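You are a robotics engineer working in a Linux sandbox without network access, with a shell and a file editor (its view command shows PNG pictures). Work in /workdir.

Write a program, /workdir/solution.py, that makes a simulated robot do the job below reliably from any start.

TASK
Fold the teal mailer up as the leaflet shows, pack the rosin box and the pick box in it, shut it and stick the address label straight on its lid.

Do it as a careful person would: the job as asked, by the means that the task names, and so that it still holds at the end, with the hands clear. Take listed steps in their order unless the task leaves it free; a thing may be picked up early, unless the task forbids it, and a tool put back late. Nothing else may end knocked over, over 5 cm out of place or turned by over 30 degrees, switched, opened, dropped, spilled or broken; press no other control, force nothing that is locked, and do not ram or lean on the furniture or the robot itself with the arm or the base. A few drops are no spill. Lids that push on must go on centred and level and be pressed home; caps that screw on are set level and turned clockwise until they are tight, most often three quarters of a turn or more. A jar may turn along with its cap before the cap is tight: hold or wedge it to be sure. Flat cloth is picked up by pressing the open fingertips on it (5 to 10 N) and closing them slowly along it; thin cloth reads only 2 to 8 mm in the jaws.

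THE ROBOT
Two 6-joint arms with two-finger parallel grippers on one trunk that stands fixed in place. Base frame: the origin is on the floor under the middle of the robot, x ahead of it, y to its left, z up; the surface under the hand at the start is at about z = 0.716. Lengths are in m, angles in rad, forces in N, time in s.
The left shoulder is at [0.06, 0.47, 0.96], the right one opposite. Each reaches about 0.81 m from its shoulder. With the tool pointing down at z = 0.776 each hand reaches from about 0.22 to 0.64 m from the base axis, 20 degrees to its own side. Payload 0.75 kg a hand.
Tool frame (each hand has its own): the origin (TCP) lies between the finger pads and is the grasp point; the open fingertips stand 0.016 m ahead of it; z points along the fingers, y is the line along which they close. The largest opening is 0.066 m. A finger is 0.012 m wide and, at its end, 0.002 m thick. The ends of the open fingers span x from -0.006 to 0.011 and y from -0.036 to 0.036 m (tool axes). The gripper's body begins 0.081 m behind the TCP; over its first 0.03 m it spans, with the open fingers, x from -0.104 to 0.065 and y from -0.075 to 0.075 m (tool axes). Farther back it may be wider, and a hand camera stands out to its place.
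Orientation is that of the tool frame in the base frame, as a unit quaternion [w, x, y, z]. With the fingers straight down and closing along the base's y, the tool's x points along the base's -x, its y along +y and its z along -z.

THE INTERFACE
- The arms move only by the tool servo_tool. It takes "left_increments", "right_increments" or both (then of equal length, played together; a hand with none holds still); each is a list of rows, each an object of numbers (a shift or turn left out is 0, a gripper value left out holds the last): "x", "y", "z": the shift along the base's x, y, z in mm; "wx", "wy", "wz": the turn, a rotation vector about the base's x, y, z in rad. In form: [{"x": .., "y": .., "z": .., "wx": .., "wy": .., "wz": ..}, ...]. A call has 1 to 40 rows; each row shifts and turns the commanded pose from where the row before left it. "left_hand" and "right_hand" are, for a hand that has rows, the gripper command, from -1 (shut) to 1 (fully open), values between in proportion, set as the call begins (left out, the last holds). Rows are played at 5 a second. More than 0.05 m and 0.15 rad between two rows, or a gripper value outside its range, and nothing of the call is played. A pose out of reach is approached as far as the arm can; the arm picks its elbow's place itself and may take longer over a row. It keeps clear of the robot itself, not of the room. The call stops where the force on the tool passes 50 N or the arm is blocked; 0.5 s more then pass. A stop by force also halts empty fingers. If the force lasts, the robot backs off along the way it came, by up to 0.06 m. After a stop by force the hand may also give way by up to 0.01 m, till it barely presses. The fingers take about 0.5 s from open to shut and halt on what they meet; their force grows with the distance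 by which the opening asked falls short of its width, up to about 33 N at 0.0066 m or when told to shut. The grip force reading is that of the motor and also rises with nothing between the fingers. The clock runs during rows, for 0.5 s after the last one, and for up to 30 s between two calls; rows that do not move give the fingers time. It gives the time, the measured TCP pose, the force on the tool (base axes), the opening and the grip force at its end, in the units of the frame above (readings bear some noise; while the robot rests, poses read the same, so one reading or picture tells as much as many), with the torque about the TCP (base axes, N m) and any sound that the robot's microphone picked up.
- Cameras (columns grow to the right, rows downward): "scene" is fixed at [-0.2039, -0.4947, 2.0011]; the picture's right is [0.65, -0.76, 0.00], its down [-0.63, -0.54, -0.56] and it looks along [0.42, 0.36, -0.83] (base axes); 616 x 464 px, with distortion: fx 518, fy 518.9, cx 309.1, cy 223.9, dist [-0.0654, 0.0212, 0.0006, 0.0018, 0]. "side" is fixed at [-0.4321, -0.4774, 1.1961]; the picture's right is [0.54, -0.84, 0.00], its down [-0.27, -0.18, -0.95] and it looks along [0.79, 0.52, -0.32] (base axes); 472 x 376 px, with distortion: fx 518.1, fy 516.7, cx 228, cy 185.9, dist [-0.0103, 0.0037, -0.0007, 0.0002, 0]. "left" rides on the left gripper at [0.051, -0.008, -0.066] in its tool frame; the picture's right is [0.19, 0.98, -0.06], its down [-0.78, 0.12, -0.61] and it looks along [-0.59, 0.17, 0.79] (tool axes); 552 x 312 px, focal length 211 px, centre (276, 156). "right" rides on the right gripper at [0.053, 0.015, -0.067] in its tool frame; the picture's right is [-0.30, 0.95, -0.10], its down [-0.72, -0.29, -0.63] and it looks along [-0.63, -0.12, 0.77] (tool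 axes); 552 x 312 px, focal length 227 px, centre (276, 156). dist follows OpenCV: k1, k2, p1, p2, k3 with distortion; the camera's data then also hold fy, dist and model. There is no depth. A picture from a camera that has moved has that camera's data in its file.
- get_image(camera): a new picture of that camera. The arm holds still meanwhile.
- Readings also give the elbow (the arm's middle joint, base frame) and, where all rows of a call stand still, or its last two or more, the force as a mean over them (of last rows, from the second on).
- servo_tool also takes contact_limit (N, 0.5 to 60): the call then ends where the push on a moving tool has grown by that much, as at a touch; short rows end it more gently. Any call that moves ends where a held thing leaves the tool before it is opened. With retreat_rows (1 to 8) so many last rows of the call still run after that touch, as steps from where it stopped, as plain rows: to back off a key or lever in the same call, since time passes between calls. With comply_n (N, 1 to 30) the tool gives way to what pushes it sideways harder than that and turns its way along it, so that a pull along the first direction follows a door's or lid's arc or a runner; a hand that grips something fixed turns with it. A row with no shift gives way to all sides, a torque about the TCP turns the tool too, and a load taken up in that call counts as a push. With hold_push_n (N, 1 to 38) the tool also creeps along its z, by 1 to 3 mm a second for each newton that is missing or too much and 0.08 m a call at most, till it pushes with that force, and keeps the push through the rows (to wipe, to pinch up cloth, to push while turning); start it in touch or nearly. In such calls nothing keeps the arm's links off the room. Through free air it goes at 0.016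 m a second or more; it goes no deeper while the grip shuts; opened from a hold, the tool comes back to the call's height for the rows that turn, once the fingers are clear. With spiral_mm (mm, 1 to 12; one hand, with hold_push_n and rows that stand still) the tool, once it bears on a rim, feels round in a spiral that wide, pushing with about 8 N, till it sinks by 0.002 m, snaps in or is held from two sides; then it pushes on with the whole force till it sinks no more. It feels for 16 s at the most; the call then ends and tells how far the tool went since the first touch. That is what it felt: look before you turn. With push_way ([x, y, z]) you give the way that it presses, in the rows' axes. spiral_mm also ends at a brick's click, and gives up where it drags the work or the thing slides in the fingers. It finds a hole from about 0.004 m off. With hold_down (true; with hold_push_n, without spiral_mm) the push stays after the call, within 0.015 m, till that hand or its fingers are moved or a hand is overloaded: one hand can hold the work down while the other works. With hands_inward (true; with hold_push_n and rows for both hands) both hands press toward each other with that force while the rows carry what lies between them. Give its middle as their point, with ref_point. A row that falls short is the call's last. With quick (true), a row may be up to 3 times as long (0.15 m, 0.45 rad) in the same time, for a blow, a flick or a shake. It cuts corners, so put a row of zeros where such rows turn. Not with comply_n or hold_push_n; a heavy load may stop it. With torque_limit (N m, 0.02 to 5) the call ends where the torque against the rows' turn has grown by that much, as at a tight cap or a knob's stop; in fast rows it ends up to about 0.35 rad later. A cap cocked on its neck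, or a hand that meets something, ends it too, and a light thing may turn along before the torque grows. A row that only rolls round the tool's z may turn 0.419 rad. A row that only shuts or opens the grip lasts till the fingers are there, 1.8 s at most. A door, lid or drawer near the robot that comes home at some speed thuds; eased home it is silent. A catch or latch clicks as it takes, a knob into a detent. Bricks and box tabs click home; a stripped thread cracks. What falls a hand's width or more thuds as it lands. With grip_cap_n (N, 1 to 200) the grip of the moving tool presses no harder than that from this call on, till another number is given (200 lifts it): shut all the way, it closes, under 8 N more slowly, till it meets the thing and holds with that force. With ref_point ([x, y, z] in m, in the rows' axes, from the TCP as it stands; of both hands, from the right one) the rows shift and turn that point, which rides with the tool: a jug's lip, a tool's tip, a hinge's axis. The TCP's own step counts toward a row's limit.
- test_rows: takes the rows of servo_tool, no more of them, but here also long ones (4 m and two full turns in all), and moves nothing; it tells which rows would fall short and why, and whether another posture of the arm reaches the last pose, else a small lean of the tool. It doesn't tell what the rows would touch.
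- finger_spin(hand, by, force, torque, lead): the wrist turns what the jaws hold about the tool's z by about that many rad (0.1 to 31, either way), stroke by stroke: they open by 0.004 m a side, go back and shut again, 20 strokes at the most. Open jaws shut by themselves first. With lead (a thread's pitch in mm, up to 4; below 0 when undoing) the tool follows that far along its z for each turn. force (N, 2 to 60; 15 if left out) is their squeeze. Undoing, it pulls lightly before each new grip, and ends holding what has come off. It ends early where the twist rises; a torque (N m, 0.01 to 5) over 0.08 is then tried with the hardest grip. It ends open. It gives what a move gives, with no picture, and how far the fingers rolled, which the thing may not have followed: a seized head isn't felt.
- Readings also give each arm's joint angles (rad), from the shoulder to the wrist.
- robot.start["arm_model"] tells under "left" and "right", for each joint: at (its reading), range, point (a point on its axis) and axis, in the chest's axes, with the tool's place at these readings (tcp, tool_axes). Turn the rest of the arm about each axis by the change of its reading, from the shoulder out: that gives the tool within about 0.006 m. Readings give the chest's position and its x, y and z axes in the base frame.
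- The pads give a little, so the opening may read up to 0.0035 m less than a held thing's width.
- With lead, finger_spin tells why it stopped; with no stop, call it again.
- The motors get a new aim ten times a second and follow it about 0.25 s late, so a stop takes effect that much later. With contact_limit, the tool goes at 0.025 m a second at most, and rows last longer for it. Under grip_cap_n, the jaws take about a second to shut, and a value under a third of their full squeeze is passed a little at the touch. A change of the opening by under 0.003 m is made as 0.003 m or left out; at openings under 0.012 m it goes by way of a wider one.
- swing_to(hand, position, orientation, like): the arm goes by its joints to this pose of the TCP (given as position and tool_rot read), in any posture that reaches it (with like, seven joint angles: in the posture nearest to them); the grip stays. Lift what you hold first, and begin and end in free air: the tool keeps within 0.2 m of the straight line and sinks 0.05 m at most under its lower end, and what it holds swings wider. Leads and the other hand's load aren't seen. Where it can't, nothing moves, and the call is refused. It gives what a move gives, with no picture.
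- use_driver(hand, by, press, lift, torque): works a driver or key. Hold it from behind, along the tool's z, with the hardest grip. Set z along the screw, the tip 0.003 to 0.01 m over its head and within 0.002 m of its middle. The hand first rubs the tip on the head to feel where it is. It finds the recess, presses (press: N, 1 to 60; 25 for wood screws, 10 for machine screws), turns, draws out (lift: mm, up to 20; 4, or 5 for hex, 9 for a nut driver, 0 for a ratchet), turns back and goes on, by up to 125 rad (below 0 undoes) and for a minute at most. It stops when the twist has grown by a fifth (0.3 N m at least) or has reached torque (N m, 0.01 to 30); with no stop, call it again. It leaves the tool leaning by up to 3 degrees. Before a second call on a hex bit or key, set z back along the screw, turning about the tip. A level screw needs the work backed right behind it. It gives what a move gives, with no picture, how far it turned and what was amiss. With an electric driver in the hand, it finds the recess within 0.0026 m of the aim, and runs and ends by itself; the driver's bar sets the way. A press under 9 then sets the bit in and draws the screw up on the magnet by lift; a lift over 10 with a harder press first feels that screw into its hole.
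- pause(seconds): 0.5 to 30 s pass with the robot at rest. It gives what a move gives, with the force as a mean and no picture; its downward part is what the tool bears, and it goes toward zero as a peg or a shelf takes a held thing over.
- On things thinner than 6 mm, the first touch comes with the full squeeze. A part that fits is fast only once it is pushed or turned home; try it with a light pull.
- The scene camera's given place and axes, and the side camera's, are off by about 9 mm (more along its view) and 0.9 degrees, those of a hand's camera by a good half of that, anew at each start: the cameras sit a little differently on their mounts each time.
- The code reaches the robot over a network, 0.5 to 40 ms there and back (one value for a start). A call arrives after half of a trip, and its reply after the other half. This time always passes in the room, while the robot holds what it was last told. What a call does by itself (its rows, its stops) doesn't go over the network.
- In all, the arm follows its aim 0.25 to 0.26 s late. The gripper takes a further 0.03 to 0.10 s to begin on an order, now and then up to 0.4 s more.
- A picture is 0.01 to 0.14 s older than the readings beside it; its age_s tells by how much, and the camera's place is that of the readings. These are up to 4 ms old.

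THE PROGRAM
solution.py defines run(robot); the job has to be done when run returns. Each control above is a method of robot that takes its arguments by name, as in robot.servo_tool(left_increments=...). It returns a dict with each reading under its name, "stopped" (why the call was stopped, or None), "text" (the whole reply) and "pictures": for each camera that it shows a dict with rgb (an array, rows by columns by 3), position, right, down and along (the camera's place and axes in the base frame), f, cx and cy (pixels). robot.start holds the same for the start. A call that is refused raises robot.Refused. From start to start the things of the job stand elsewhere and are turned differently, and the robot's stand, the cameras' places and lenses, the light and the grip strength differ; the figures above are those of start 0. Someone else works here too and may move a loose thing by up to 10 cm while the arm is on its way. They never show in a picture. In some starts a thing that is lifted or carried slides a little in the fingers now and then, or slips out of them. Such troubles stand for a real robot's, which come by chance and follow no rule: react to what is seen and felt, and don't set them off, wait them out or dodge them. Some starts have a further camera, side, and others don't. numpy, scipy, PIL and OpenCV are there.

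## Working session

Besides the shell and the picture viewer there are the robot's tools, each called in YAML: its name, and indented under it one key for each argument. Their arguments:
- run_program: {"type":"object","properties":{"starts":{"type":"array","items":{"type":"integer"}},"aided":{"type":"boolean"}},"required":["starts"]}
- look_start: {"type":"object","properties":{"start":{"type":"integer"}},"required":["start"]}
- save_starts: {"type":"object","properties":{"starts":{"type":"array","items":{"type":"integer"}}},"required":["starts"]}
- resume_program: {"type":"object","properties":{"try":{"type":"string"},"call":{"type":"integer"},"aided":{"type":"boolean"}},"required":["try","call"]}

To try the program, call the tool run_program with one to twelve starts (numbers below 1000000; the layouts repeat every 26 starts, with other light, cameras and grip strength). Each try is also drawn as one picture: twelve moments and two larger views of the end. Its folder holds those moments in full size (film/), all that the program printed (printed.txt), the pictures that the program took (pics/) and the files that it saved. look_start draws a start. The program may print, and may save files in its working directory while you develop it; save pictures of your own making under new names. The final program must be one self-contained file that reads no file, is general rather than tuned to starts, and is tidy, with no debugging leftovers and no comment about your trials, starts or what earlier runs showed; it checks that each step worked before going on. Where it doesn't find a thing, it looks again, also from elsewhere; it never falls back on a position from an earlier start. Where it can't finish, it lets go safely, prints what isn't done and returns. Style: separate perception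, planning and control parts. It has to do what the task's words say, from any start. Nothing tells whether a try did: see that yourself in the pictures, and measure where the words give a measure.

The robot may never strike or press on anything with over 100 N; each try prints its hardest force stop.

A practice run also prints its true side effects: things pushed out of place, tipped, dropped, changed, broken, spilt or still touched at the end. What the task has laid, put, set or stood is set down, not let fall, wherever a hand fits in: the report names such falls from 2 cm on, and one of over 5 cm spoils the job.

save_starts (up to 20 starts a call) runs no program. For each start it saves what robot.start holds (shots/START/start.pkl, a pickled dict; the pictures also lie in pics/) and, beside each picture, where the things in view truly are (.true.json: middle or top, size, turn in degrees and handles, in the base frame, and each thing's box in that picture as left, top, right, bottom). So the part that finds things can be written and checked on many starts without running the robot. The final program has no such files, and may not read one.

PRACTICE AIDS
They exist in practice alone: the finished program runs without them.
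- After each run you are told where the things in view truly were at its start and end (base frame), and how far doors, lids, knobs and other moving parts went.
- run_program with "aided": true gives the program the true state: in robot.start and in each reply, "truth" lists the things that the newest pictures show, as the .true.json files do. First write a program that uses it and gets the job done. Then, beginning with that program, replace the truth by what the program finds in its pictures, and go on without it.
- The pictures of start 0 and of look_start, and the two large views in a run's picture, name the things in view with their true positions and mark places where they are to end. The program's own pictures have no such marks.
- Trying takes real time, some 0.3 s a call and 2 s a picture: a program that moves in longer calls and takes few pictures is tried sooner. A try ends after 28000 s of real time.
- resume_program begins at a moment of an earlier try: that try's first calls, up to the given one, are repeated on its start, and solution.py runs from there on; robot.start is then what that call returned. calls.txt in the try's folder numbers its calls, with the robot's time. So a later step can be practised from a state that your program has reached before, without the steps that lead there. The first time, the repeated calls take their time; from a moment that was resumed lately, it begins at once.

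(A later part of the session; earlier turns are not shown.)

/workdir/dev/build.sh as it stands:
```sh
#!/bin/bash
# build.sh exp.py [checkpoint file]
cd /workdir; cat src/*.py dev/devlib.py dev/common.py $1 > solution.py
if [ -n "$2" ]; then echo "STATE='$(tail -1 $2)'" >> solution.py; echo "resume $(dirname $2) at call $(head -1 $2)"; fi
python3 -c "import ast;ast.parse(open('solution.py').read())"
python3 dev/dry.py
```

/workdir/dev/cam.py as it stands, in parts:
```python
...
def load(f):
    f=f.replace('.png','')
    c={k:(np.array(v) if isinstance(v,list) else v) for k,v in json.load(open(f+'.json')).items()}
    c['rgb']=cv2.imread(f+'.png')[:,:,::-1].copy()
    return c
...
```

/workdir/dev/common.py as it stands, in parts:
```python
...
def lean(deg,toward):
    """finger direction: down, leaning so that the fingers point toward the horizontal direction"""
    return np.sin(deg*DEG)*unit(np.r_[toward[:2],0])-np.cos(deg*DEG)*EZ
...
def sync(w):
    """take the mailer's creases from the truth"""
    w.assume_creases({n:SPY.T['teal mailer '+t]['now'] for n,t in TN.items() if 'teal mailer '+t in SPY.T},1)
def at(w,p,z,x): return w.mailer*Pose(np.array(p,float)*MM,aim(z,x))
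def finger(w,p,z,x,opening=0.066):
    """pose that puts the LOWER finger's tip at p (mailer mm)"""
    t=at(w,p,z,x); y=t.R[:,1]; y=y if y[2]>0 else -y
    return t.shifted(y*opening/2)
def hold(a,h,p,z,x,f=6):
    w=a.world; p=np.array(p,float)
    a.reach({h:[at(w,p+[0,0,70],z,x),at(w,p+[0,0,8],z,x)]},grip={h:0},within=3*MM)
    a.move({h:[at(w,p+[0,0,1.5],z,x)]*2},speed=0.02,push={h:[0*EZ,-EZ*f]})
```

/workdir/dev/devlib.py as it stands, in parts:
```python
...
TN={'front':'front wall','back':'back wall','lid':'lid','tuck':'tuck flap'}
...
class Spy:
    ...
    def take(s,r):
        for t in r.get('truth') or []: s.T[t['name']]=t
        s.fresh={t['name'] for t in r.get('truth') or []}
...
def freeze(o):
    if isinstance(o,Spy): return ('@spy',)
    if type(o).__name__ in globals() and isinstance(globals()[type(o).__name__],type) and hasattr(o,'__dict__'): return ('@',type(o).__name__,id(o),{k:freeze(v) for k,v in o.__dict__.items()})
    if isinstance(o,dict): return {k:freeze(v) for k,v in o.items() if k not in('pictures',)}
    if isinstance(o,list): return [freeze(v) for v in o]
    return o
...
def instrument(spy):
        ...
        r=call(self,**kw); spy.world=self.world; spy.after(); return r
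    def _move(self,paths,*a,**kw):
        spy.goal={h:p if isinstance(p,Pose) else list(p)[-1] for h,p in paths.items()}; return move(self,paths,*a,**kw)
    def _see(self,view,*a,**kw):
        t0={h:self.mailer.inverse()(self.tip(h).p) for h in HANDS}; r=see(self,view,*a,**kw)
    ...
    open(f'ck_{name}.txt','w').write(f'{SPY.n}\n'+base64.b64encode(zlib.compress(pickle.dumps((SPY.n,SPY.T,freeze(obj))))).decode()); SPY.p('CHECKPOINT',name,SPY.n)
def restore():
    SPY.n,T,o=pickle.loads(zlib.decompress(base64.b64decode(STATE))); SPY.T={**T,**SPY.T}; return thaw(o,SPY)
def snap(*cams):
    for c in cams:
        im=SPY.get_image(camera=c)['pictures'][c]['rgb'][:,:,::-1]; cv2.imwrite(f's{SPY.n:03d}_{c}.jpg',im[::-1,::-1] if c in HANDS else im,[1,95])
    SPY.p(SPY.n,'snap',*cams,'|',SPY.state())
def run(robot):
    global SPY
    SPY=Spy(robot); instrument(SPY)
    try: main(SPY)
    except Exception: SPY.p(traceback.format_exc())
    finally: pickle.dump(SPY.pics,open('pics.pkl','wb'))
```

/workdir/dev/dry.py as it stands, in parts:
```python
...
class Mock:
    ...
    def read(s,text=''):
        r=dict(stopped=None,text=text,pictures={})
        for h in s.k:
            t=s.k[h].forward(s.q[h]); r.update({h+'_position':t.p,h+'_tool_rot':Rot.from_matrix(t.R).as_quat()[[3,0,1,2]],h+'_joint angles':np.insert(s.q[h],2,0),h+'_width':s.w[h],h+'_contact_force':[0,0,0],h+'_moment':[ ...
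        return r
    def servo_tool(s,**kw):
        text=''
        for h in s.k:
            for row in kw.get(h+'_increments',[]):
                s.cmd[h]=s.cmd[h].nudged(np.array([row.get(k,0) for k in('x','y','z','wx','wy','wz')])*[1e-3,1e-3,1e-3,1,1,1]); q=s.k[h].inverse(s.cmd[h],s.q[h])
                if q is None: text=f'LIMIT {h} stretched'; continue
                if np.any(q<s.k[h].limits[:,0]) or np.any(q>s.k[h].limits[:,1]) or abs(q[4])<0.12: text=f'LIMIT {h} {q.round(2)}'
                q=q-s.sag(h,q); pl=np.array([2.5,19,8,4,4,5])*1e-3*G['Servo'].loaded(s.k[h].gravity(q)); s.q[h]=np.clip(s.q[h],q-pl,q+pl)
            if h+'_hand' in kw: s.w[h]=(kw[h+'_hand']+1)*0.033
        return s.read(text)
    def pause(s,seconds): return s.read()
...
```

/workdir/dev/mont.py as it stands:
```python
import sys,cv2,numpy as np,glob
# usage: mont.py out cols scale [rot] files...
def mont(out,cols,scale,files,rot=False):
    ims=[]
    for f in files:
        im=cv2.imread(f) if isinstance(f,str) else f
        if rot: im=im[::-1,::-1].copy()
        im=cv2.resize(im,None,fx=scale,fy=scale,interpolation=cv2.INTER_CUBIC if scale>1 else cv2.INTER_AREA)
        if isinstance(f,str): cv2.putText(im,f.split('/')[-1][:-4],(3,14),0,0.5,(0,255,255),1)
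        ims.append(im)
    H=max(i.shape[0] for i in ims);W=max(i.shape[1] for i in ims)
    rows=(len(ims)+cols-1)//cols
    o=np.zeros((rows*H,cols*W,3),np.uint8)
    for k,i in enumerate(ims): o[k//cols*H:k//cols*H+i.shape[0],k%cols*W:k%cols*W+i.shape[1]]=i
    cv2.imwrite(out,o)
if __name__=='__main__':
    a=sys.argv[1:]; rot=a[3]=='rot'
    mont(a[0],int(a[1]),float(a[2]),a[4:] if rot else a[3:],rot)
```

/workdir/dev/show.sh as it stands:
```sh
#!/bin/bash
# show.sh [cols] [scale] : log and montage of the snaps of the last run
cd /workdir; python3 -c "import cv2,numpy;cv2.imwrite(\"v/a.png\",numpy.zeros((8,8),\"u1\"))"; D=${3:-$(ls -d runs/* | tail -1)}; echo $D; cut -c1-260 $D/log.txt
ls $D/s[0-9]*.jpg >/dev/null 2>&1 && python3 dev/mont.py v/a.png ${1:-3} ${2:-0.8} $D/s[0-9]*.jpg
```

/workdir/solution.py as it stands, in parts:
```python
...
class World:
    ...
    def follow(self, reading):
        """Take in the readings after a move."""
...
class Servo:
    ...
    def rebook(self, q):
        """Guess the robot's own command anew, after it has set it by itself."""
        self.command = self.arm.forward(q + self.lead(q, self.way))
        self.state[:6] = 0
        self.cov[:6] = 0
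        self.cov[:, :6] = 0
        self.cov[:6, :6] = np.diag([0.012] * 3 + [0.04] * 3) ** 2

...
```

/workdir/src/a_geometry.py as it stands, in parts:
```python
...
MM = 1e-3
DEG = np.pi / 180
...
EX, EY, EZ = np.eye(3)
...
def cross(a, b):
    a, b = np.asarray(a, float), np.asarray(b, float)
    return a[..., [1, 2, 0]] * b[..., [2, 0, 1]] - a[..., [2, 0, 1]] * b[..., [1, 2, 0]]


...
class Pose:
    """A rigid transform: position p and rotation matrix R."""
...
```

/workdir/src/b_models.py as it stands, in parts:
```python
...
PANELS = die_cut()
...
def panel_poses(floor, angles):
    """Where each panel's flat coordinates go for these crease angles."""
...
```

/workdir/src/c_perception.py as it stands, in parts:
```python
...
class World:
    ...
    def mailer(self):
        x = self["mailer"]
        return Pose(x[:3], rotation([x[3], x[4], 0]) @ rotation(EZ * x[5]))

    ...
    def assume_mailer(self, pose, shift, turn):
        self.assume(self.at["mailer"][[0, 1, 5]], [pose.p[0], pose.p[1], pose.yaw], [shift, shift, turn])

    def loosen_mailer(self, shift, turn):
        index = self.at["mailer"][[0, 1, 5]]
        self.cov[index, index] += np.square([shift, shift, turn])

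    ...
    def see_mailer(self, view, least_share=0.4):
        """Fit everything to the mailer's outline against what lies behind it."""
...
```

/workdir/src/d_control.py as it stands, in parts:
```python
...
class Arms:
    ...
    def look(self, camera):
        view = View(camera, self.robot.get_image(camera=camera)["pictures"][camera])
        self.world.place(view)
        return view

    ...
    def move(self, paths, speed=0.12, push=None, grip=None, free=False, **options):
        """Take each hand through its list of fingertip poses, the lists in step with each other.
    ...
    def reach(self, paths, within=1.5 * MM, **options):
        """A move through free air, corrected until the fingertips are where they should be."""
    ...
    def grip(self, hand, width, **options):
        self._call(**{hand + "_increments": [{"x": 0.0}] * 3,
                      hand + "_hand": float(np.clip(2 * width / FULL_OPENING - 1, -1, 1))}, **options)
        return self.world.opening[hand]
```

View /workdir/v/a.png

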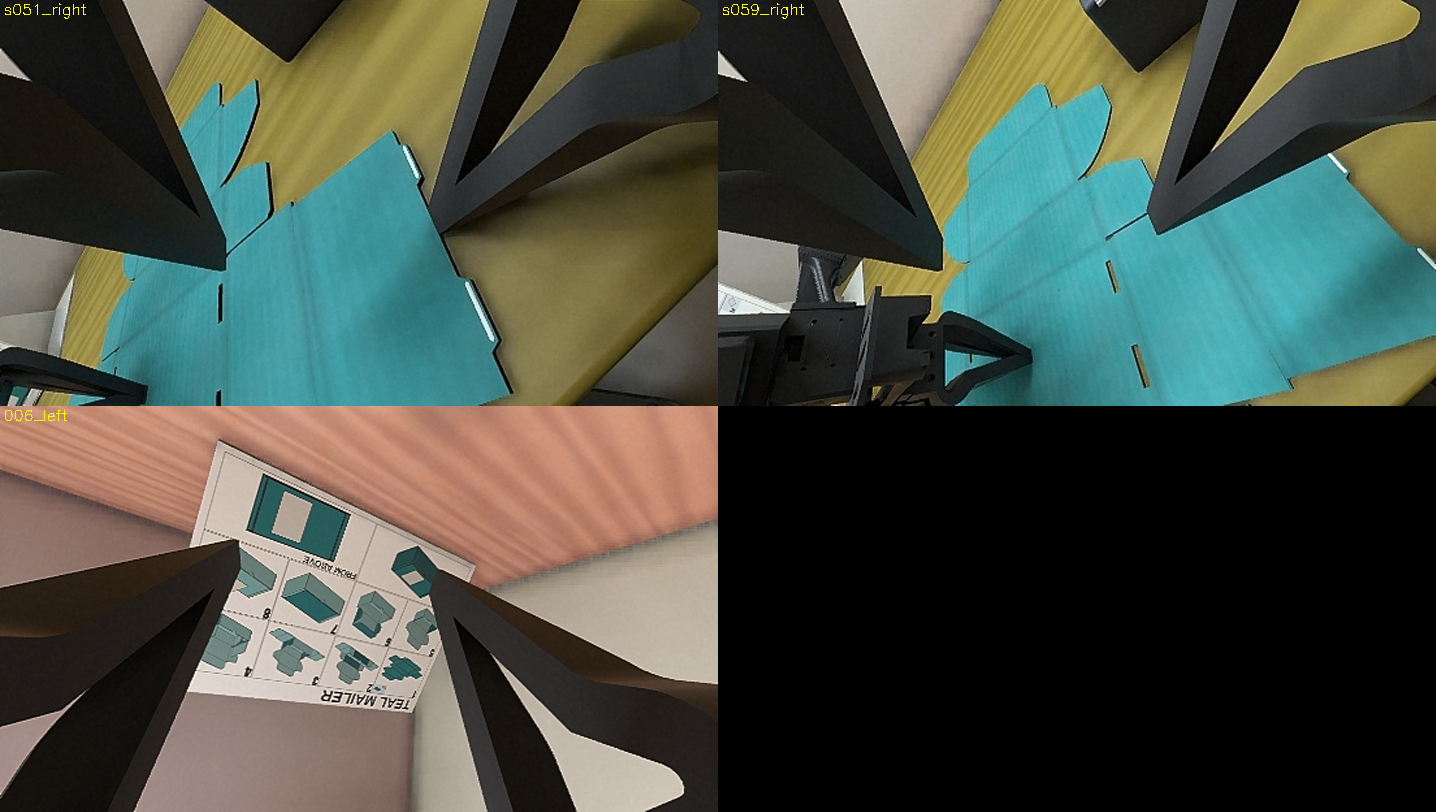

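```bash
cd /workdir && cat >> dev/common.py <<'E'
def now(n): return SPY.T['teal mailer '+TN[n]]['now']
def arc(w,name,p,deg,**others):
    """mailer-frame position (mm), radial and normal directions of a panel's flat point at an angle"""
    ang=dict(w.creases); ang[name]=deg*DEG
    P=panel_poses(Pose(),ang)[name]; pn=PANELS[name]
    return P(np.array(p,float)*MM)/MM, P.R@cross(EZ,pn.axis), P.R[:,2]
E
cat > dev/e5.py <<'E'
def main(robot):
    a=restore(); w=a.world
    hold(a,'left',(-50,85,0),lean(25,EX),-EY,10)
    h='right'; z,x=lean(10,-EX),-EY; n='right back ear'; R=w.mailer.R
    a.reach({h:[finger(w,(143,80,80),z,x),finger(w,(143,80,25),z,x)]},within=3*MM)
    w.loosen_mailer(2*MM,.01); w.see_mailer(a.look(h))
    a.move({h:[finger(w,(143,80,6),z,x)]},free=True)
    a.move({h:[finger(w,(142,80,-1.2),z,x)]},speed=0.02)
    a.move({h:[finger(w,(138,80,-1.2),z,x)]*2},speed=0.02,push={h:[0*EX,R@EX*-4]})
    for d in(10,20,30,45):
        p,r,_=arc(w,n,(138,80,-1),d); a.move({h:finger(w,p,z,x)},speed=0.04,push={h:R@r*-4})
    snap('right')
    a.move({h:finger(w,p+r*12,z,x)}); snap('right')
    robot.pause(seconds=2); snap('scene')
    for top in(70,90,120):
        d0=now(n)
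        if d0<8: break
        p0=arc(w,n,(152,80,-6),d0)[0]; p1=arc(w,n,(128,80,-5),d0)[0]; p0[2]=max(p0[2],1); p1[2]=max(p1[2],1)
        a.move({h:[finger(w,(160,80,70),z,x),finger(w,p0,z,x),finger(w,p1,z,x)]+[finger(w,arc(w,n,(128,80,-1.5),d)[0],z,x) for d in np.linspace(d0,top,5)]},speed=.08)
        p=arc(w,n,(128,80,-1.5),top)[0]
        a.move({h:[finger(w,p+(25,0,5),z,x),finger(w,p+(30,0,40),z,x)]})
    robot.pause(seconds=5); snap('scene','right')
E
dev/build.sh dev/e5.py runs/007_start13/ck_cal.txt
```

```text
resume runs/007_start13 at call 37

dry ok
```

resume_program:
  try: "runs/007_start13"
  call: 37
  aided: true

```text
start 13: the program ran to its end; ended at 86 s after 19 calls; force stops 0; side effects: kit mailer back is still touched; picture: runs/011_start13/film.png
truly, at the start (base frame, m): teal mailer middle [0.331, 0.014, 0.727], turned -101.0 degrees; rosin box middle [0.228, 0.272, 0.736], turned -67.0 degrees; teal mailer inside top [0.335, 0.013, 0.729], turned -101.0 degrees; pick box middle [0.398, 0.339, 0.735], turned 32.0 degrees; address label middle [0.462, -0.254, 0.801], turned -101.0 degrees; teal mailer right outer wall middle [0.308, -0.109, 0.727], turned to -0.0 degrees (shut 90.0, open 0.0); teal mailer right wall top middle [0.301, -0.143, 0.727], turned to 0.0 degrees (shut 90.0, open 0.0); teal mailer right back ear middle [0.393, -0.113, 0.727], turned to 0.0 degrees (shut 90.0, open 0.0); teal mailer right inner wall middle [0.295, -0.177, 0.727], turned to 0.0 degrees (shut 90.0, open 0.0); teal mailer right front ear middle [0.227, -0.082, 0.727], turned to -0.0 degrees (shut 90.0, open 0.0); teal mailer back wall middle [0.415, -0.002, 0.727], turned to -0.0 degrees (shut 90.0, open 0.0); teal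 mailer right lid wing middle [0.478, -0.12, 0.727], turned to 0.0 degrees (shut 90.0, open 0.0); teal mailer front wall middle [0.247, 0.03, 0.727], turned to 0.0 degrees (shut 90.0, open 0.0); teal mailer lid middle [0.497, -0.017, 0.727], turned to -0.0 degrees (shut 90.0, open 0.0); label feeder middle [0.502, -0.262, 0.763], turned -101.0 degrees; teal mailer left inner wall middle [0.366, 0.205, 0.727], turned to 0.0 degrees (shut 90.0, open 0.0)
truly, at the end (base frame, m): teal mailer middle [0.33, 0.016, 0.727], turned -100.0 degrees; rosin box middle [0.228, 0.272, 0.736], turned -67.0 degrees; teal mailer inside top [0.334, 0.015, 0.729], turned -100.0 degrees; pick box middle [0.398, 0.339, 0.735], turned 32.0 degrees; address label middle [0.462, -0.254, 0.801], turned -101.0 degrees; teal mailer left back ear middle [0.433, 0.113, 0.727], turned to 0.0 degrees (shut 90.0, open 0.0); teal mailer back wall middle [0.414, 0.001, 0.727], turned to -0.0 degrees (shut 90.0, open 0.0); teal mailer right back ear middle [0.392, -0.111, 0.727], turned to 0.0 degrees (shut 90.0, open 0.0); teal mailer left lid wing middle [0.516, 0.089, 0.727], turned to 0.0 degrees (shut 90.0, open 0.0); teal mailer lid middle [0.497, -0.014, 0.727], turned to 0.0 degrees (shut 90.0, open 0.0); teal mailer right outer wall middle [0.307, -0.107, 0.727], turned to 0.0 degrees (shut 90.0, open 0.0); teal mailer right lid wing middle [0.478, -0.118, 0.727], turned to 0.0 degrees (shut 90.0, open 0.0); teal mailer left outer wall middle [0.353, 0.139, 0.727], turned to 0.0 degrees (shut 90.0, open 0.0); teal mailer right wall top middle [0.301, -0.141, 0.727], turned to -0.0 degrees (shut 90.0, open 0.0); teal mailer right inner wall middle [0.295, -0.175, 0.727], turned to -0.0 degrees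 (shut 90.0, open 0.0); teal mailer left wall top middle [0.359, 0.173, 0.727], turned to -0.0 degrees (shut 90.0, open 0.0)
truly, parts that move: teal mailer right outer wall turns from 90 (shut) to 0 (open) degrees: -0 at the start, -0 to -0 on the way, 0 at the end; teal mailer right wall top turns from 90 (shut) to 0 (open) degrees: 0 at the start, 0 to 0 on the way, -0 at the end; teal mailer right back ear turns from 90 (shut) to 0 (open) degrees: 0 at the start, 0 to 9.4 on the way, 0 at the end; teal mailer right inner wall turns from 90 (shut) to 0 (open) degrees: 0 at the start, 0 to 0 on the way, -0 at the end; teal mailer right front ear turns from 90 (shut) to 0 (open) degrees: -0 at the start, -0 to -0 on the way, -0 at the end; teal mailer back wall turns from 90 (shut) to 0 (open) degrees: -0 at the start, -0 to -0 on the way, -0 at the end; teal mailer right lid wing turns from 90 (shut) to 0 (open) degrees: 0 at the start, 0 to 0 on the way, 0 at the end; teal mailer front wall turns from 90 (shut) to 0 (open) degrees: 0 at the start, 0 to 0 on the way, 0 at the end
```

```bash
cd /workdir && dev/show.sh 3 0.9
```

```text
runs/011_start13
38 L [-49.6 85.4 8] e[0.4 0.4 -0] F[-3 -6 2] w0.0 | M331,14,727/-101
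39 L [-50.5 84 1.4] e[-0.5 -1 -0.1] F[3 4 13] w0.0 | M330,15,727/-101
40 R [111.7 79.6 29.5] e[1.2 -0.4 -1.3] F[-0 1 2] w66.0 |
41 see right 102 0.89 est [333.1  14.6 726.9] -100.9 dtip [-0.2  1.5  0.1] 
42 R [110.8 79.9 10.8] e[0.3 -0.1 -0.9] F[-1 1 1] w66.0 |
43 R [108.2 80.1 5.2] e[-1.3 0.1 0.7] F[4 -2 2] w66.0 |
44 R [103.4 81.3 6.2] e[-2.1 1.3 1.7] F[8 -1 -1] w66.0 | RBE=1 M330,16,727/-100
45 R [102.8 80.7 12.4] e[-2.1 0.7 -0.7] F[0 2 -3] w66.0 | RBE=9
46 R [95.9 79 23.9] e[-7 -1 2.7] F[0 1 -4] w66.0 |
47 R [94.7 79.9 31.4] e[-4.9 -0.1 2.6] F[1 -0 -4] w66.0 |
48 R [89.7 80.6 38.8] e[-2.5 0.6 -0.1] F[1 -1 -3] w66.0 |
49 snap right |  M330,16,727/-100
50 R [100.6 80.2 47.4] e[-0 0.2 -0.1] F[-5 3 -2] w66.0 |
51 snap right |  M330,16,727/-100
52 pause []
53 snap scene |  M330,16,727/-100
54 pause []
56 snap scene right |  M330,16,727/-100
```

```bash
cd /workdir && cat > dev/e6.py <<'E'
def main(robot):
    a=restore(); w=a.world
    h='right'; x=-EY; n='right back ear'; R=w.mailer.R
    def pv(X,Z,phi,op):
        z=lean(phi,EX); return at(w,np.array([X,80,Z])+op/2*np.array([np.cos(phi*DEG),0,np.sin(phi*DEG)]),z,x)
    a.reach({h:[pv(77,80,-2.3,66),pv(77,25,-2.3,66)]},within=3*MM)
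    w.see_mailer(a.look(h))
    a.move({h:pv(77,8,-2.3,66)},free=True)
    a.move({h:[pv(77,1.5,-2.3,66)]*2},speed=0.02,push={h:[0*EZ,-EZ*12]})
    a.grip(h,0,grip_cap_n=6)
    op=w.opening[h]/MM; X=77+(66-op)/2
    for phi in(5,15,30,45):
        a.move({h:[pv(X,1.5,p,w.opening[h]/MM) for p in(phi-5,phi)]},push={h:-EZ*12}); SPY.p(a.reading['right_finger_force'])
    snap('right')
    a.move({h:pv(X,4,45,w.opening[h]/MM)})
    a.grip(h,0.066); a.move({h:[pv(X-2,15,50,66),pv(X,90,20,66)]}); snap('right')
    robot.pause(seconds=2); snap('scene')
    z=lean(35,-EX)
    a.move({h:finger(w,(160,80,70),z,x)},free=True); sync(w); w.loosen_mailer(6*MM,.03); w.see_mailer(a.look(h))
    for top in(70,90,120):
        d0=now(n)
        if d0<8: break
        p0=arc(w,n,(152,80,-6),d0)[0]; p1=arc(w,n,(128,80,-5),d0)[0]; p0[2]=max(p0[2],1); p1[2]=max(p1[2],1)
        if d0<30: p0[2]=p1[2]
        a.move({h:[finger(w,(160,80,70),z,x),finger(w,p0,z,x),finger(w,p1,z,x)]+[finger(w,arc(w,n,(128,80,-1.5),d)[0],z,x) for d in np.linspace(d0,top,5)[1:]]},speed=.08)
        p=arc(w,n,(128,80,-1.5),top)[0]
        a.move({h:[finger(w,p+(25,0,5),z,x),finger(w,p+(30,0,40),z,x)]})
    robot.pause(seconds=5); snap('scene','right')
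E
dev/build.sh dev/e6.py runs/007_start13/ck_cal.txt
```

```text
resume runs/007_start13 at call 37
45 R [112.4 77.7 -14.8] e[2.4 -2.3 -16.3] F[0 0 0] w0.0 | LIMIT right [ 0.92  1.23  0.66 -0.24  1.74  1.06]
le "/workdir/solution.py", line 897, in main
    a.move({h:[pv(X,1.5,p,w.opening[h]/MM) for p in(phi-5,phi)]},push={h:-EZ*12}); SPY.p(a.reading['right_finger_force'])
    ~~~~~~^^^^^^^^^^^^^^^^^^^^^^^^^^^^^^^^^^^^^^^^^^^^^^^^^^^^^^^^^^^^^^^^^^^^^^^
  File "/workdir/solution.py", line 823, in _move
    spy.goal={h:p if isinstance(p,Pose) else list(p)[-1] for h,p in paths.items()}; return move(self,paths,*a,**kw)
                                                                                           ~~~~^^^^^^^^^^^^^^^^^^^^
  File "/workdir/solution.py", line 720, in move
    plans = {hand: self._rows(hand, tips[hand], pushes[hand]) for hand in paths}
                   ~~~~~~~~~~^^^^^^^^^^^^^^^^^^^^^^^^^^^^^^^^
  File "/workdir/solution.py", line 680, in _rows
    raise Trouble(f"the {hand} hand cannot reach where it has to go")
Trouble: the right hand cannot reach where it has to go
```

resume_program:
  try: "runs/007_start13"
  call: 37
  aided: true

```text
start 13: the program ran to its end; ended at 76 s after 8 calls; force stops 0; side effects: kit mailer back is still touched; kit mailer right back ear is still touched; picture: runs/012_start13/film.png
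truly, at the start (base frame, m): teal mailer middle [0.331, 0.014, 0.727], turned -101.0 degrees; rosin box middle [0.228, 0.272, 0.736], turned -67.0 degrees; teal mailer inside top [0.335, 0.013, 0.729], turned -101.0 degrees; pick box middle [0.398, 0.339, 0.735], turned 32.0 degrees; address label middle [0.462, -0.254, 0.801], turned -101.0 degrees; teal mailer right outer wall middle [0.308, -0.109, 0.727], turned to -0.0 degrees (shut 90.0, open 0.0); teal mailer right wall top middle [0.301, -0.143, 0.727], turned to 0.0 degrees (shut 90.0, open 0.0); teal mailer right back ear middle [0.393, -0.113, 0.727], turned to 0.0 degrees (shut 90.0, open 0.0); teal mailer right inner wall middle [0.295, -0.177, 0.727], turned to 0.0 degrees (shut 90.0, open 0.0); teal mailer right front ear middle [0.227, -0.082, 0.727], turned to -0.0 degrees (shut 90.0, open 0.0); teal mailer back wall middle [0.415, -0.002, 0.727], turned to -0.0 degrees (shut 90.0, open 0.0); teal mailer right lid wing middle [0.478, -0.12, 0.727], turned to 0.0 degrees (shut 90.0, open 0.0); teal mailer front wall middle [0.247, 0.03, 0.727], turned to 0.0 degrees (shut 90.0, open 0.0); teal mailer lid middle [0.497, -0.017, 0.727], turned to -0.0 degrees (shut 90.0, open 0.0); label feeder middle [0.502, -0.262, 0.763], turned -101.0 degrees; teal mailer left inner wall middle [0.366, 0.205, 0.727], turned to 0.0 degrees (shut 90.0, open 0.0)
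truly, at the end (base frame, m): teal mailer middle [0.331, 0.013, 0.727], turned -100.0 degrees; rosin box middle [0.228, 0.272, 0.736], turned -67.0 degrees; teal mailer inside top [0.335, 0.012, 0.729], turned -100.0 degrees; pick box middle [0.398, 0.339, 0.735], turned 32.0 degrees; address label middle [0.462, -0.254, 0.801], turned -101.0 degrees; teal mailer right back ear middle [0.394, -0.109, 0.742], turned to 37.3 degrees (shut 90.0, open 0.0); teal mailer right lid wing middle [0.479, -0.121, 0.727], turned to 0.0 degrees (shut 90.0, open 0.0); teal mailer right outer wall middle [0.309, -0.11, 0.727], turned to 0.0 degrees (shut 90.0, open 0.0); teal mailer back wall middle [0.415, -0.002, 0.727], turned to -0.0 degrees (shut 90.0, open 0.0); teal mailer right wall top middle [0.303, -0.144, 0.727], turned to -0.0 degrees (shut 90.0, open 0.0); teal mailer right inner wall middle [0.296, -0.178, 0.727], turned to -0.0 degrees (shut 90.0, open 0.0); teal mailer lid middle [0.498, -0.017, 0.727], turned to 0.0 degrees (shut 90.0, open 0.0); teal mailer right front ear middle [0.228, -0.084, 0.727], turned to 0.0 degrees (shut 90.0, open 0.0); teal mailer tuck flap middle [0.577, -0.032, 0.727], turned to -0.0 degrees (shut 90.0, open 0.0); teal mailer front wall middle [0.247, 0.028, 0.727], turned to 0.0 degrees (shut 90.0, open 0.0); label feeder middle [0.502, -0.262, 0.763], turned -101.0 degrees
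truly, parts that move: teal mailer right outer wall turns from 90 (shut) to 0 (open) degrees: -0 at the start, -0 to -0 on the way, 0 at the end; teal mailer right wall top turns from 90 (shut) to 0 (open) degrees: 0 at the start, 0 to 0 on the way, -0 at the end; teal mailer right back ear turns from 90 (shut) to 0 (open) degrees: 0 at the start, 0 to 37.3 on the way, 37.3 at the end; teal mailer right inner wall turns from 90 (shut) to 0 (open) degrees: 0 at the start, 0 to 0 on the way, -0 at the end; teal mailer right front ear turns from 90 (shut) to 0 (open) degrees: -0 at the start, -0 to -0 on the way, 0 at the end; teal mailer back wall turns from 90 (shut) to 0 (open) degrees: -0 at the start, -0 to -0 on the way, -0 at the end; teal mailer right lid wing turns from 90 (shut) to 0 (open) degrees: 0 at the start, 0 to 0 on the way, 0 at the end; teal mailer front wall turns from 90 (shut) to 0 (open) degrees: 0 at the start, 0 to 0 on the way, 0 at the end
```

```bash
cd /workdir && dev/show.sh 3 0.9
```

```text
runs/012_start13
38 R [111.4 78.4 22.3] e[1.4 -1.6 -1.4] F[-1 0 1] w66.0 | M331,14,727/-101
39 see right 102 0.88 est [334.   14.5 727. ] -100.9 dtip [-0.6  0.2 -0.4] 
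40 R [111.7 79.7 5] e[1.7 -0.3 -1.7] F[4 -2 2] w66.0 |
41 R [111 80.2 -0.5] e[1 0.2 -0.7] F[-2 3 18] w66.0 |
42 R [110.3 79.4 -0.4] e[0.4 -0.6 -0.5] F[-1 1 15] w59.7 | M330,12,727/-101
43 R [110.1 79.3 3.2] e[0.2 -0.7 -0.9] F[4 -2 14] w59.1 | RBE=9
6.7
44 R [108.4 79.5 8.4] e[-0.3 -0.5 -0.8] F[9 -5 15] w58.1 | RBE=21
4.9
45 R [102.9 81.3 14.9] e[-2.4 1.3 -1.1] F[6 -5 12] w56.4 | RBE=37 M331,13,727/-100
5.6
Traceback (most recent call last):
  File "solution.py", line 840, in run
    try: main(SPY)
         ~~~~^^^^^
  File "solution.py", line 897, in main
    a.move({h:[pv(X,1.5,p,w.opening[h]/MM) for p in(phi-5,phi)]},push={h:-EZ*12}); SPY.p(a.reading['right_finger_force'])
    ~~~~~~^^^^^^^^^^^^^^^^^^^^^^^^^^^^^^^^^^^^^^^^^^^^^^^^^^^^^^^^^^^^^^^^^^^^^^^
  File "solution.py", line 823, in _move
    spy.goal={h:p if isinstance(p,Pose) else list(p)[-1] for h,p in paths.items()}; return move(self,paths,*a,**kw)
                                                                                           ~~~~^^^^^^^^^^^^^^^^^^^^
  File "solution.py", line 720, in move
    plans = {hand: self._rows(hand, tips[hand], pushes[hand]) for hand in paths}
                   ~~~~~~~~~~^^^^^^^^^^^^^^^^^^^^^^^^^^^^^^^^
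  File "solution.py", line 680, in _rows
    raise Trouble(f"the {hand} hand cannot reach where it has to go")
<run_path>.Trouble: the right hand cannot reach where it has to go
```

```bash
cd /workdir && python3 - <<'E'
s=open('dev/e6.py').read()
s=s.replace("for phi in(5,15,30,45):","for phi in(10,33):").replace("(phi-5,phi)","(phi-10,phi)").replace("pv(X,4,45,","pv(X,4,33,").replace("pv(X-2,15,50,66),pv(X,90,20,66)","pv(X+5,15,30,66),pv(X+10,90,0,66)")
open('dev/e6.py','w').write(s)
s=open('dev/dry.py').read()
s=s.replace("s.w[h]=(kw[h+'_hand']+1)*0.033","s.w[h]=max((kw[h+'_hand']+1)*0.033,0.058 if 0<kw.get('grip_cap_n',0)<7 else 0)")
open('dev/dry.py','w').write(s)
E
dev/build.sh dev/e6.py runs/007_start13/ck_cal.txt
```

```text
resume runs/007_start13 at call 37
44 R [106.9 78.4 0.3] e[1.6 -1.6 -17] F[0 0 0] w58.0 | LIMIT right [ 0.93  1.32  0.44 -0.27  1.92  1.04]
46 R [105 80.2 21.1] e[-0.3 0.2 1.3] F[0 0 0] w58.0 | LIMIT right [ 0.93  1.25  0.43 -0.27  1.95  1.05]
47 R [105 80.2 21.1] e[-0.3 0.2 1.3] F[0 0 0] w66.0 | LIMIT right [ 0.93  1.25  0.43 -0.27  1.95  1.05]
dry ok
```

```bash
cd /workdir && python3 - <<'E'
s=open('dev/e6.py').read()
s=s.replace("    for phi in(10,33):","    X+=60; a.move({h:pv(X,1.5,3,op)},push={h:-EZ*10})\n    for phi in(20,45):").replace("pv(X,4,33,","pv(X,4,45,").replace("pv(X+5,15,30,66)","pv(X+5,15,40,66)").replace("(phi-10,phi)","(phi-12,phi)")
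s=s.replace("    z=lean(35,-EX)\n","    z=lean(35,-EX); w.assume_mailer(w.mailer*Pose([.06,0,0]),8*MM,.05)\n")
open('dev/e6.py','w').write(s)
E
dev/build.sh dev/e6.py runs/007_start13/ck_cal.txt
```

```text
resume runs/007_start13 at call 37
45 R [161.6 79.2 5.5] e[0.1 -0.8 -16.5] F[0 0 0] w58.0 | LIMIT right [ 0.91  1.22  0.72 -0.36  1.91  1.05]
dry ok
```

resume_program:
  try: "runs/007_start13"
  call: 37
  aided: true

```text
start 13: the program ran to its end; ended at 75 s after 7 calls; force stops 0; side effects: kit mailer right back ear is still touched; picture: runs/013_start13/film.png
truly, at the start (base frame, m): teal mailer middle [0.331, 0.014, 0.727], turned -101.0 degrees; rosin box middle [0.228, 0.272, 0.736], turned -67.0 degrees; teal mailer inside top [0.335, 0.013, 0.729], turned -101.0 degrees; pick box middle [0.398, 0.339, 0.735], turned 32.0 degrees; address label middle [0.462, -0.254, 0.801], turned -101.0 degrees; teal mailer right outer wall middle [0.308, -0.109, 0.727], turned to -0.0 degrees (shut 90.0, open 0.0); teal mailer right wall top middle [0.301, -0.143, 0.727], turned to 0.0 degrees (shut 90.0, open 0.0); teal mailer right back ear middle [0.393, -0.113, 0.727], turned to 0.0 degrees (shut 90.0, open 0.0); teal mailer right inner wall middle [0.295, -0.177, 0.727], turned to 0.0 degrees (shut 90.0, open 0.0); teal mailer right front ear middle [0.227, -0.082, 0.727], turned to -0.0 degrees (shut 90.0, open 0.0); teal mailer back wall middle [0.415, -0.002, 0.727], turned to -0.0 degrees (shut 90.0, open 0.0); teal mailer right lid wing middle [0.478, -0.12, 0.727], turned to 0.0 degrees (shut 90.0, open 0.0); teal mailer front wall middle [0.247, 0.03, 0.727], turned to 0.0 degrees (shut 90.0, open 0.0); teal mailer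 lid middle [0.497, -0.017, 0.727], turned to -0.0 degrees (shut 90.0, open 0.0); label feeder middle [0.502, -0.262, 0.763], turned -101.0 degrees; teal mailer left inner wall middle [0.366, 0.205, 0.727], turned to 0.0 degrees (shut 90.0, open 0.0)
truly, at the end (base frame, m): teal mailer middle [0.293, -0.072, 0.727], turned -85.0 degrees; rosin box middle [0.228, 0.272, 0.736], turned -67.0 degrees; teal mailer inside top [0.297, -0.071, 0.729], turned -85.0 degrees; pick box middle [0.398, 0.339, 0.735], turned 32.0 degrees; address label middle [0.462, -0.254, 0.801], turned -101.0 degrees; teal mailer right back ear middle [0.386, -0.178, 0.727], turned to 0.0 degrees (shut 90.0, open 0.0); teal mailer right lid wing middle [0.471, -0.163, 0.727], turned to 0.2 degrees (shut 90.0, open 0.0); teal mailer back wall middle [0.378, -0.065, 0.727], turned to 0.0 degrees (shut 90.0, open 0.0); teal mailer right outer wall middle [0.303, -0.196, 0.727], turned to 0.0 degrees (shut 90.0, open 0.0); teal mailer right wall top middle [0.306, -0.231, 0.727], turned to -0.0 degrees (shut 90.0, open 0.0); teal mailer lid middle [0.462, -0.058, 0.727], turned to 0.0 degrees (shut 90.0, open 0.0); teal mailer right inner wall middle [0.309, -0.265, 0.727], turned to 0.0 degrees (shut 90.0, open 0.0); label feeder middle [0.502, -0.262, 0.763], turned -101.0 degrees; teal mailer right front ear middle [0.219, -0.192, 0.727], turned to 0.0 degrees (shut 90.0, open 0.0); teal mailer tuck flap middle [0.542, -0.051, 0.727], turned to 0.0 degrees (shut 90.0, open 0.0); teal mailer front wall middle [0.208, -0.079, 0.727], turned to -0.0 degrees (shut 90.0, open 0.0)
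truly, parts that move: teal mailer right outer wall turns from 90 (shut) to 0 (open) degrees: -0 at the start, -0 to -0 on the way, 0 at the end; teal mailer right wall top turns from 90 (shut) to 0 (open) degrees: 0 at the start, 0 to 0 on the way, -0 at the end; teal mailer right back ear turns from 90 (shut) to 0 (open) degrees: 0 at the start, 0 to 1.1 on the way, 0 at the end; teal mailer right inner wall turns from 90 (shut) to 0 (open) degrees: 0 at the start, 0 to 0 on the way, 0 at the end; teal mailer right front ear turns from 90 (shut) to 0 (open) degrees: -0 at the start, -0 to -0 on the way, 0 at the end; teal mailer back wall turns from 90 (shut) to 0 (open) degrees: -0 at the start, -0 to -0 on the way, 0 at the end; teal mailer right lid wing turns from 90 (shut) to 0 (open) degrees: 0 at the start, 0 to 0.2 on the way, 0.2 at the end; teal mailer front wall turns from 90 (shut) to 0 (open) degrees: 0 at the start, 0 to 0 on the way, -0 at the end
```

```bash
cd /workdir && dev/show.sh 3 0.9
```

```text
runs/013_start13
38 R [111.4 78.4 22.3] e[1.4 -1.6 -1.4] F[-1 0 1] w66.0 | M331,14,727/-101
39 see right 102 0.88 est [334.   14.5 727. ] -100.9 dtip [-0.6  0.2 -0.4] 
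40 R [111.2 80 5.4] e[1.3 0 -1.2] F[3 -1 2] w66.0 |
41 R [110.5 80.6 -0.5] e[0.6 0.6 -0.7] F[-5 5 17] w66.0 |
42 R [110.1 80 -0.5] e[0.1 -0 -0.6] F[-2 2 14] w60.1 | M330,12,727/-101
43 R [169.4 79 1.9] e[-0.6 -1 -1.2] F[-5 2 1] w43.6 | RBE=1 M298,-63,727/-88
44 R [159.5 79.6 1.4] e[-0.9 -0.4 -7.6] F[-1 2 3] w0.0 | M293,-72,727/-85
15.2
Traceback (most recent call last):
  File "solution.py", line 840, in run
    try: main(SPY)
         ~~~~^^^^^
  File "solution.py", line 898, in main
    a.move({h:[pv(X,1.5,p,w.opening[h]/MM) for p in(phi-12,phi)]},push={h:-EZ*12}); SPY.p(a.reading['right_finger_force'])
    ~~~~~~^^^^^^^^^^^^^^^^^^^^^^^^^^^^^^^^^^^^^^^^^^^^^^^^^^^^^^^^^^^^^^^^^^^^^^^^
  File "solution.py", line 823, in _move
    spy.goal={h:p if isinstance(p,Pose) else list(p)[-1] for h,p in paths.items()}; return move(self,paths,*a,**kw)
                                                                                           ~~~~^^^^^^^^^^^^^^^^^^^^
  File "solution.py", line 720, in move
    plans = {hand: self._rows(hand, tips[hand], pushes[hand]) for hand in paths}
                   ~~~~~~~~~~^^^^^^^^^^^^^^^^^^^^^^^^^^^^^^^^
  File "solution.py", line 680, in _rows
    raise Trouble(f"the {hand} hand cannot reach where it has to go")
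<run_path>.Trouble: the right hand cannot reach where it has to go
```

View /workdir/v/a.png

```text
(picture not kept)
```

```bash
cd /workdir && python3 - <<'E'
s=open('dev/e6.py').read()
s=s.replace("    X+=60; a.move({h:pv(X,1.5,3,op)},push={h:-EZ*10})\n    for phi in(20,45):","    for phi in(12,31):").replace("pv(X,4,45,","pv(X,4,31,").replace("pv(X+5,15,40,66)","pv(X+5,15,28,66)")
s=s.replace("; w.assume_mailer(w.mailer*Pose([.06,0,0]),8*MM,.05)","")
open('dev/e6.py','w').write(s)
E
dev/build.sh dev/e6.py runs/007_start13/ck_cal.txt
```

```text
resume runs/007_start13 at call 37
44 R [107.8 78.1 -0.2] e[1.9 -1.9 -16.6] F[0 0 0] w58.0 | LIMIT right [ 0.92  1.25  0.57 -0.25  1.82  1.05]
dry ok
```

resume_program:
  try: "runs/007_start13"
  call: 37
  aided: true

```text
start 13: the program ran to its end; ended at 106 s after 25 calls; force stops 0; side effects: none; picture: runs/014_start13/film.png
truly, at the start (base frame, m): teal mailer middle [0.331, 0.014, 0.727], turned -101.0 degrees; rosin box middle [0.228, 0.272, 0.736], turned -67.0 degrees; teal mailer inside top [0.335, 0.013, 0.729], turned -101.0 degrees; pick box middle [0.398, 0.339, 0.735], turned 32.0 degrees; address label middle [0.462, -0.254, 0.801], turned -101.0 degrees; teal mailer right outer wall middle [0.308, -0.109, 0.727], turned to -0.0 degrees (shut 90.0, open 0.0); teal mailer right wall top middle [0.301, -0.143, 0.727], turned to 0.0 degrees (shut 90.0, open 0.0); teal mailer right back ear middle [0.393, -0.113, 0.727], turned to 0.0 degrees (shut 90.0, open 0.0); teal mailer right inner wall middle [0.295, -0.177, 0.727], turned to 0.0 degrees (shut 90.0, open 0.0); teal mailer right front ear middle [0.227, -0.082, 0.727], turned to -0.0 degrees (shut 90.0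, open 0.0); teal mailer back wall middle [0.415, -0.002, 0.727], turned to -0.0 degrees (shut 90.0, open 0.0); teal mailer right lid wing middle [0.478, -0.12, 0.727], turned to 0.0 degrees (shut 90.0, open 0.0); teal mailer front wall middle [0.247, 0.03, 0.727], turned to 0.0 degrees (shut 90.0, open 0.0); teal mailer lid middle [0.497, -0.017, 0.727], turned to -0.0 degrees (shut 90.0, open 0.0); label feeder middle [0.502, -0.262, 0.763], turned -101.0 degrees; teal mailer left inner wall middle [0.366, 0.205, 0.727], turned to 0.0 degrees (shut 90.0, open 0.0)
truly, at the end (base frame, m): teal mailer middle [0.334, 0.04, 0.727], turned -101.0 degrees; rosin box middle [0.228, 0.272, 0.736], turned -67.0 degrees; teal mailer inside top [0.338, 0.04, 0.729], turned -101.0 degrees; pick box middle [0.398, 0.339, 0.735], turned 32.0 degrees; address label middle [0.462, -0.254, 0.801], turned -101.0 degrees; teal mailer right back ear middle [0.395, -0.087, 0.733], turned to 13.7 degrees (shut 90.0, open 0.0); teal mailer right lid wing middle [0.481, -0.095, 0.727], turned to 0.0 degrees (shut 90.0, open 0.0); teal mailer right outer wall middle [0.31, -0.082, 0.727], turned to 0.3 degrees (shut 90.0, open 0.0); teal mailer right wall top middle [0.304, -0.117, 0.727], turned to -0.2 degrees (shut 90.0, open 0.0); teal mailer back wall middle [0.418, 0.024, 0.727], turned to 0.0 degrees (shut 90.0, open 0.0); teal mailer right inner wall middle [0.297, -0.15, 0.727], turned to -0.1 degrees (shut 90.0, open 0.0); teal mailer lid middle [0.501, 0.008, 0.727], turned to 0.0 degrees (shut 90.0, open 0.0); teal mailer right front ear middle [0.23, -0.055, 0.727], turned to 0.4 degrees (shut 90.0, open 0.0); label feeder middle [0.502, -0.262, 0.763], turned -101.0 degrees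; teal mailer tuck flap middle [0.579, -0.007, 0.727], turned to -0.0 degrees (shut 90.0, open 0.0); teal mailer front wall middle [0.25, 0.056, 0.727], turned to -0.0 degrees (shut 90.0, open 0.0)
truly, parts that move: teal mailer right outer wall turns from 90 (shut) to 0 (open) degrees: -0 at the start, -0 to 0.3 on the way, 0.3 at the end; teal mailer right wall top turns from 90 (shut) to 0 (open) degrees: 0 at the start, -0.2 to 0 on the way, -0.2 at the end; teal mailer right back ear turns from 90 (shut) to 0 (open) degrees: 0 at the start, 0 to 18.5 on the way, 13.7 at the end; teal mailer right inner wall turns from 90 (shut) to 0 (open) degrees: 0 at the start, -0.1 to 0 on the way, -0.1 at the end; teal mailer right front ear turns from 90 (shut) to 0 (open) degrees: -0 at the start, -0 to 0.4 on the way, 0.4 at the end; teal mailer back wall turns from 90 (shut) to 0 (open) degrees: -0 at the start, -0 to -0 on the way, 0 at the end; teal mailer right lid wing turns from 90 (shut) to 0 (open) degrees: 0 at the start, 0 to 0.1 on the way, 0 at the end; teal mailer front wall turns from 90 (shut) to 0 (open) degrees: 0 at the start, 0 to 0 on the way, -0 at the end
```

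```bash
cd /workdir && dev/show.sh 3 0.9
```

```text
runs/014_start13
38 R [111.4 78.4 22.3] e[1.4 -1.6 -1.4] F[-1 0 1] w66.0 | M331,14,727/-101
39 see right 102 0.88 est [334.   14.5 727. ] -100.9 dtip [-0.6  0.2 -0.4] 
40 R [111 79.9 5.3] e[1.1 -0.1 -1.4] F[3 -1 2] w66.0 |
41 R [110 80.8 -0.6] e[-0 0.8 -0.7] F[-5 4 15] w66.0 |
42 R [109.3 80.3 -0.4] e[-0.6 0.3 -0.5] F[-2 1 15] w60.7 | M330,12,727/-101
43 R [108.8 79.8 6.9] e[-0.5 -0.2 -0.9] F[7 -4 13] w59.4 | RBE=17
4.1
44 R [104.2 80.7 10.8] e[-0.9 0.7 -6] F[3 -2 8] w38.6 | RBE=12 M329,10,727/-100
0.1
45 snap right | RBE=12 M329,10,727/-100
46 R [105.6 79.7 8.2] e[9.4 -0.3 -5.8] F[-0 0 4] w26.1 | M328,4,727/-101 right hand out of reach, approached as far as the arm can: row 1 (row 1: joint 2 at its end (1 is at
47 R [107.7 83 16.6] e[11.5 3 2.7] F[10 -3 19] w64.0 | M333,17,727/-100
48 R [125.6 77.2 83.1] e[3 -2.8 -6.9] F[-5 3 -3] w66.0 | M331,16,727/-101
49 snap right | RBE=12 M331,16,727/-101
50 pause []
51 snap scene | RBE=12 M331,16,727/-101
52 R [136.6 78.5 81.8] e[3.6 -1.5 -7.1] F[-3 3 -3] w66.0 |
53 see right 163 0.94 est [334.4  15.7 726.9] -101.3 dtip [0.7 1.  0.1] RBE=13
54 R [78.1 79.3 54.2] e[0.7 -0.9 0.2] F[3 -3 1] w66.0 | RBE=18 M335,41,740/-101/tilt5
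55 R [108.7 77.3 92] e[1.3 -2.9 -2] F[-3 1 -3] w66.0 | RBE=14 M334,40,727/-101
56 R [64.7 77.7 56.9] e[0.2 -2.4 0.1] F[3 -3 1] w66.0 |
57 R [95.5 79 95.9] e[1 -1.2 -0.9] F[-4 3 -3] w66.0 |
58 R [46.4 76.9 50.9] e[1.1 -3.2 -1.6] F[3 -2 2] w66.0 |
59 R [76.3 78.9 92.6] e[1 -1.2 0.1] F[-4 3 -3] w66.0 |
60 pause []
62 snap scene right | RBE=14 M334,40,727/-101
```

```bash
cd /workdir && python3 - <<'E'
s=open('dev/devlib.py').read()
s=s.replace("    def _move(self,paths,*a,**kw):\n","    def _move(self,paths,*a,**kw):\n        autock(self)\n")
s=s.replace("def restore():","""CK={}
def autock(a):
    SPY.a=a; CK[SPY.n]=base64.b64encode(zlib.compress(pickle.dumps((SPY.n,SPY.T,freeze(getattr(SPY,'job',None) if 'job' in SPY.__dict__ else a))),1)).decode()
def restore():""")
s=s.replace("    finally: pickle.dump(SPY.pics,open('pics.pkl','wb'))","""    finally:
        pickle.dump(SPY.pics,open('pics.pkl','wb'))
        if 'a' in SPY.__dict__: autock(SPY.a)
        pickle.dump(CK,open('ck.pkl','wb'))""")
open('dev/devlib.py','w').write(s)
open('dev/build.sh','w').write('''#!/bin/bash
# build.sh exp.py [checkpoint file | run dir + call]
cd /workdir; cat src/*.py dev/devlib.py dev/common.py $1 > solution.py
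if [ -n "$3" ]; then python3 -c "
import pickle;c=pickle.load(open('$2/ck.pkl','rb'))
assert $3 in c,sorted(c)
print('\\nSTATE=%r'%c[$3])" >> solution.py
elif [ -n "$2" ]; then echo "STATE='$(tail -1 $2)'" >> solution.py; fi
python3 dev/dry.py
''')
E
cat > dev/e7.py <<'E'
def main(robot):
    a=restore(); w=a.world; SPY.n=53; SPY.take(robot.start)
    w.follow(robot.start); a.servos['right'].rebook(w.joints['right']); sync(w)
    h='right'; x=-EY; n='right back ear'; R=w.mailer.R
    z=lean(35,-EX)
    a.reach({h:finger(w,(180,90,100),z,x)}); a.move({h:finger(w,(160,80,60),z,x)},free=True); w.loosen_mailer(6*MM,.03); w.see_mailer(a.look(h))
    hold(a,'left',(-50,85,0),lean(25,EX),-EY,12)
    for top in(45,70,90,110,130):
        d0=now(n)
        p0=arc(w,n,(152,80,-9),d0)[0]; p1=arc(w,n,(128,80,-8),d0)[0]; p0[2]=max(p0[2],1); p1[2]=max(p1[2],1)
        if d0<30: p0[2]=p1[2]
        a.move({h:[finger(w,(160,80,70),z,x),finger(w,p0,z,x),finger(w,p1,z,x)]+[finger(w,arc(w,n,(128,80,-1.5),d)[0],z,x) for d in np.linspace(d0,top,5)[1:]]},speed=.1)
        p=arc(w,n,(128,80,-1.5),top)[0]
        a.move({h:[finger(w,p+(15,0,25),z,x),finger(w,p+(30,0,40),z,x)]})
    robot.pause(seconds=10); snap('scene','right')
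    robot.pause(seconds=20); snap('scene')
E
dev/build.sh dev/e7.py runs/007_start13/ck_cal.txt
```

```text
dry ok
```

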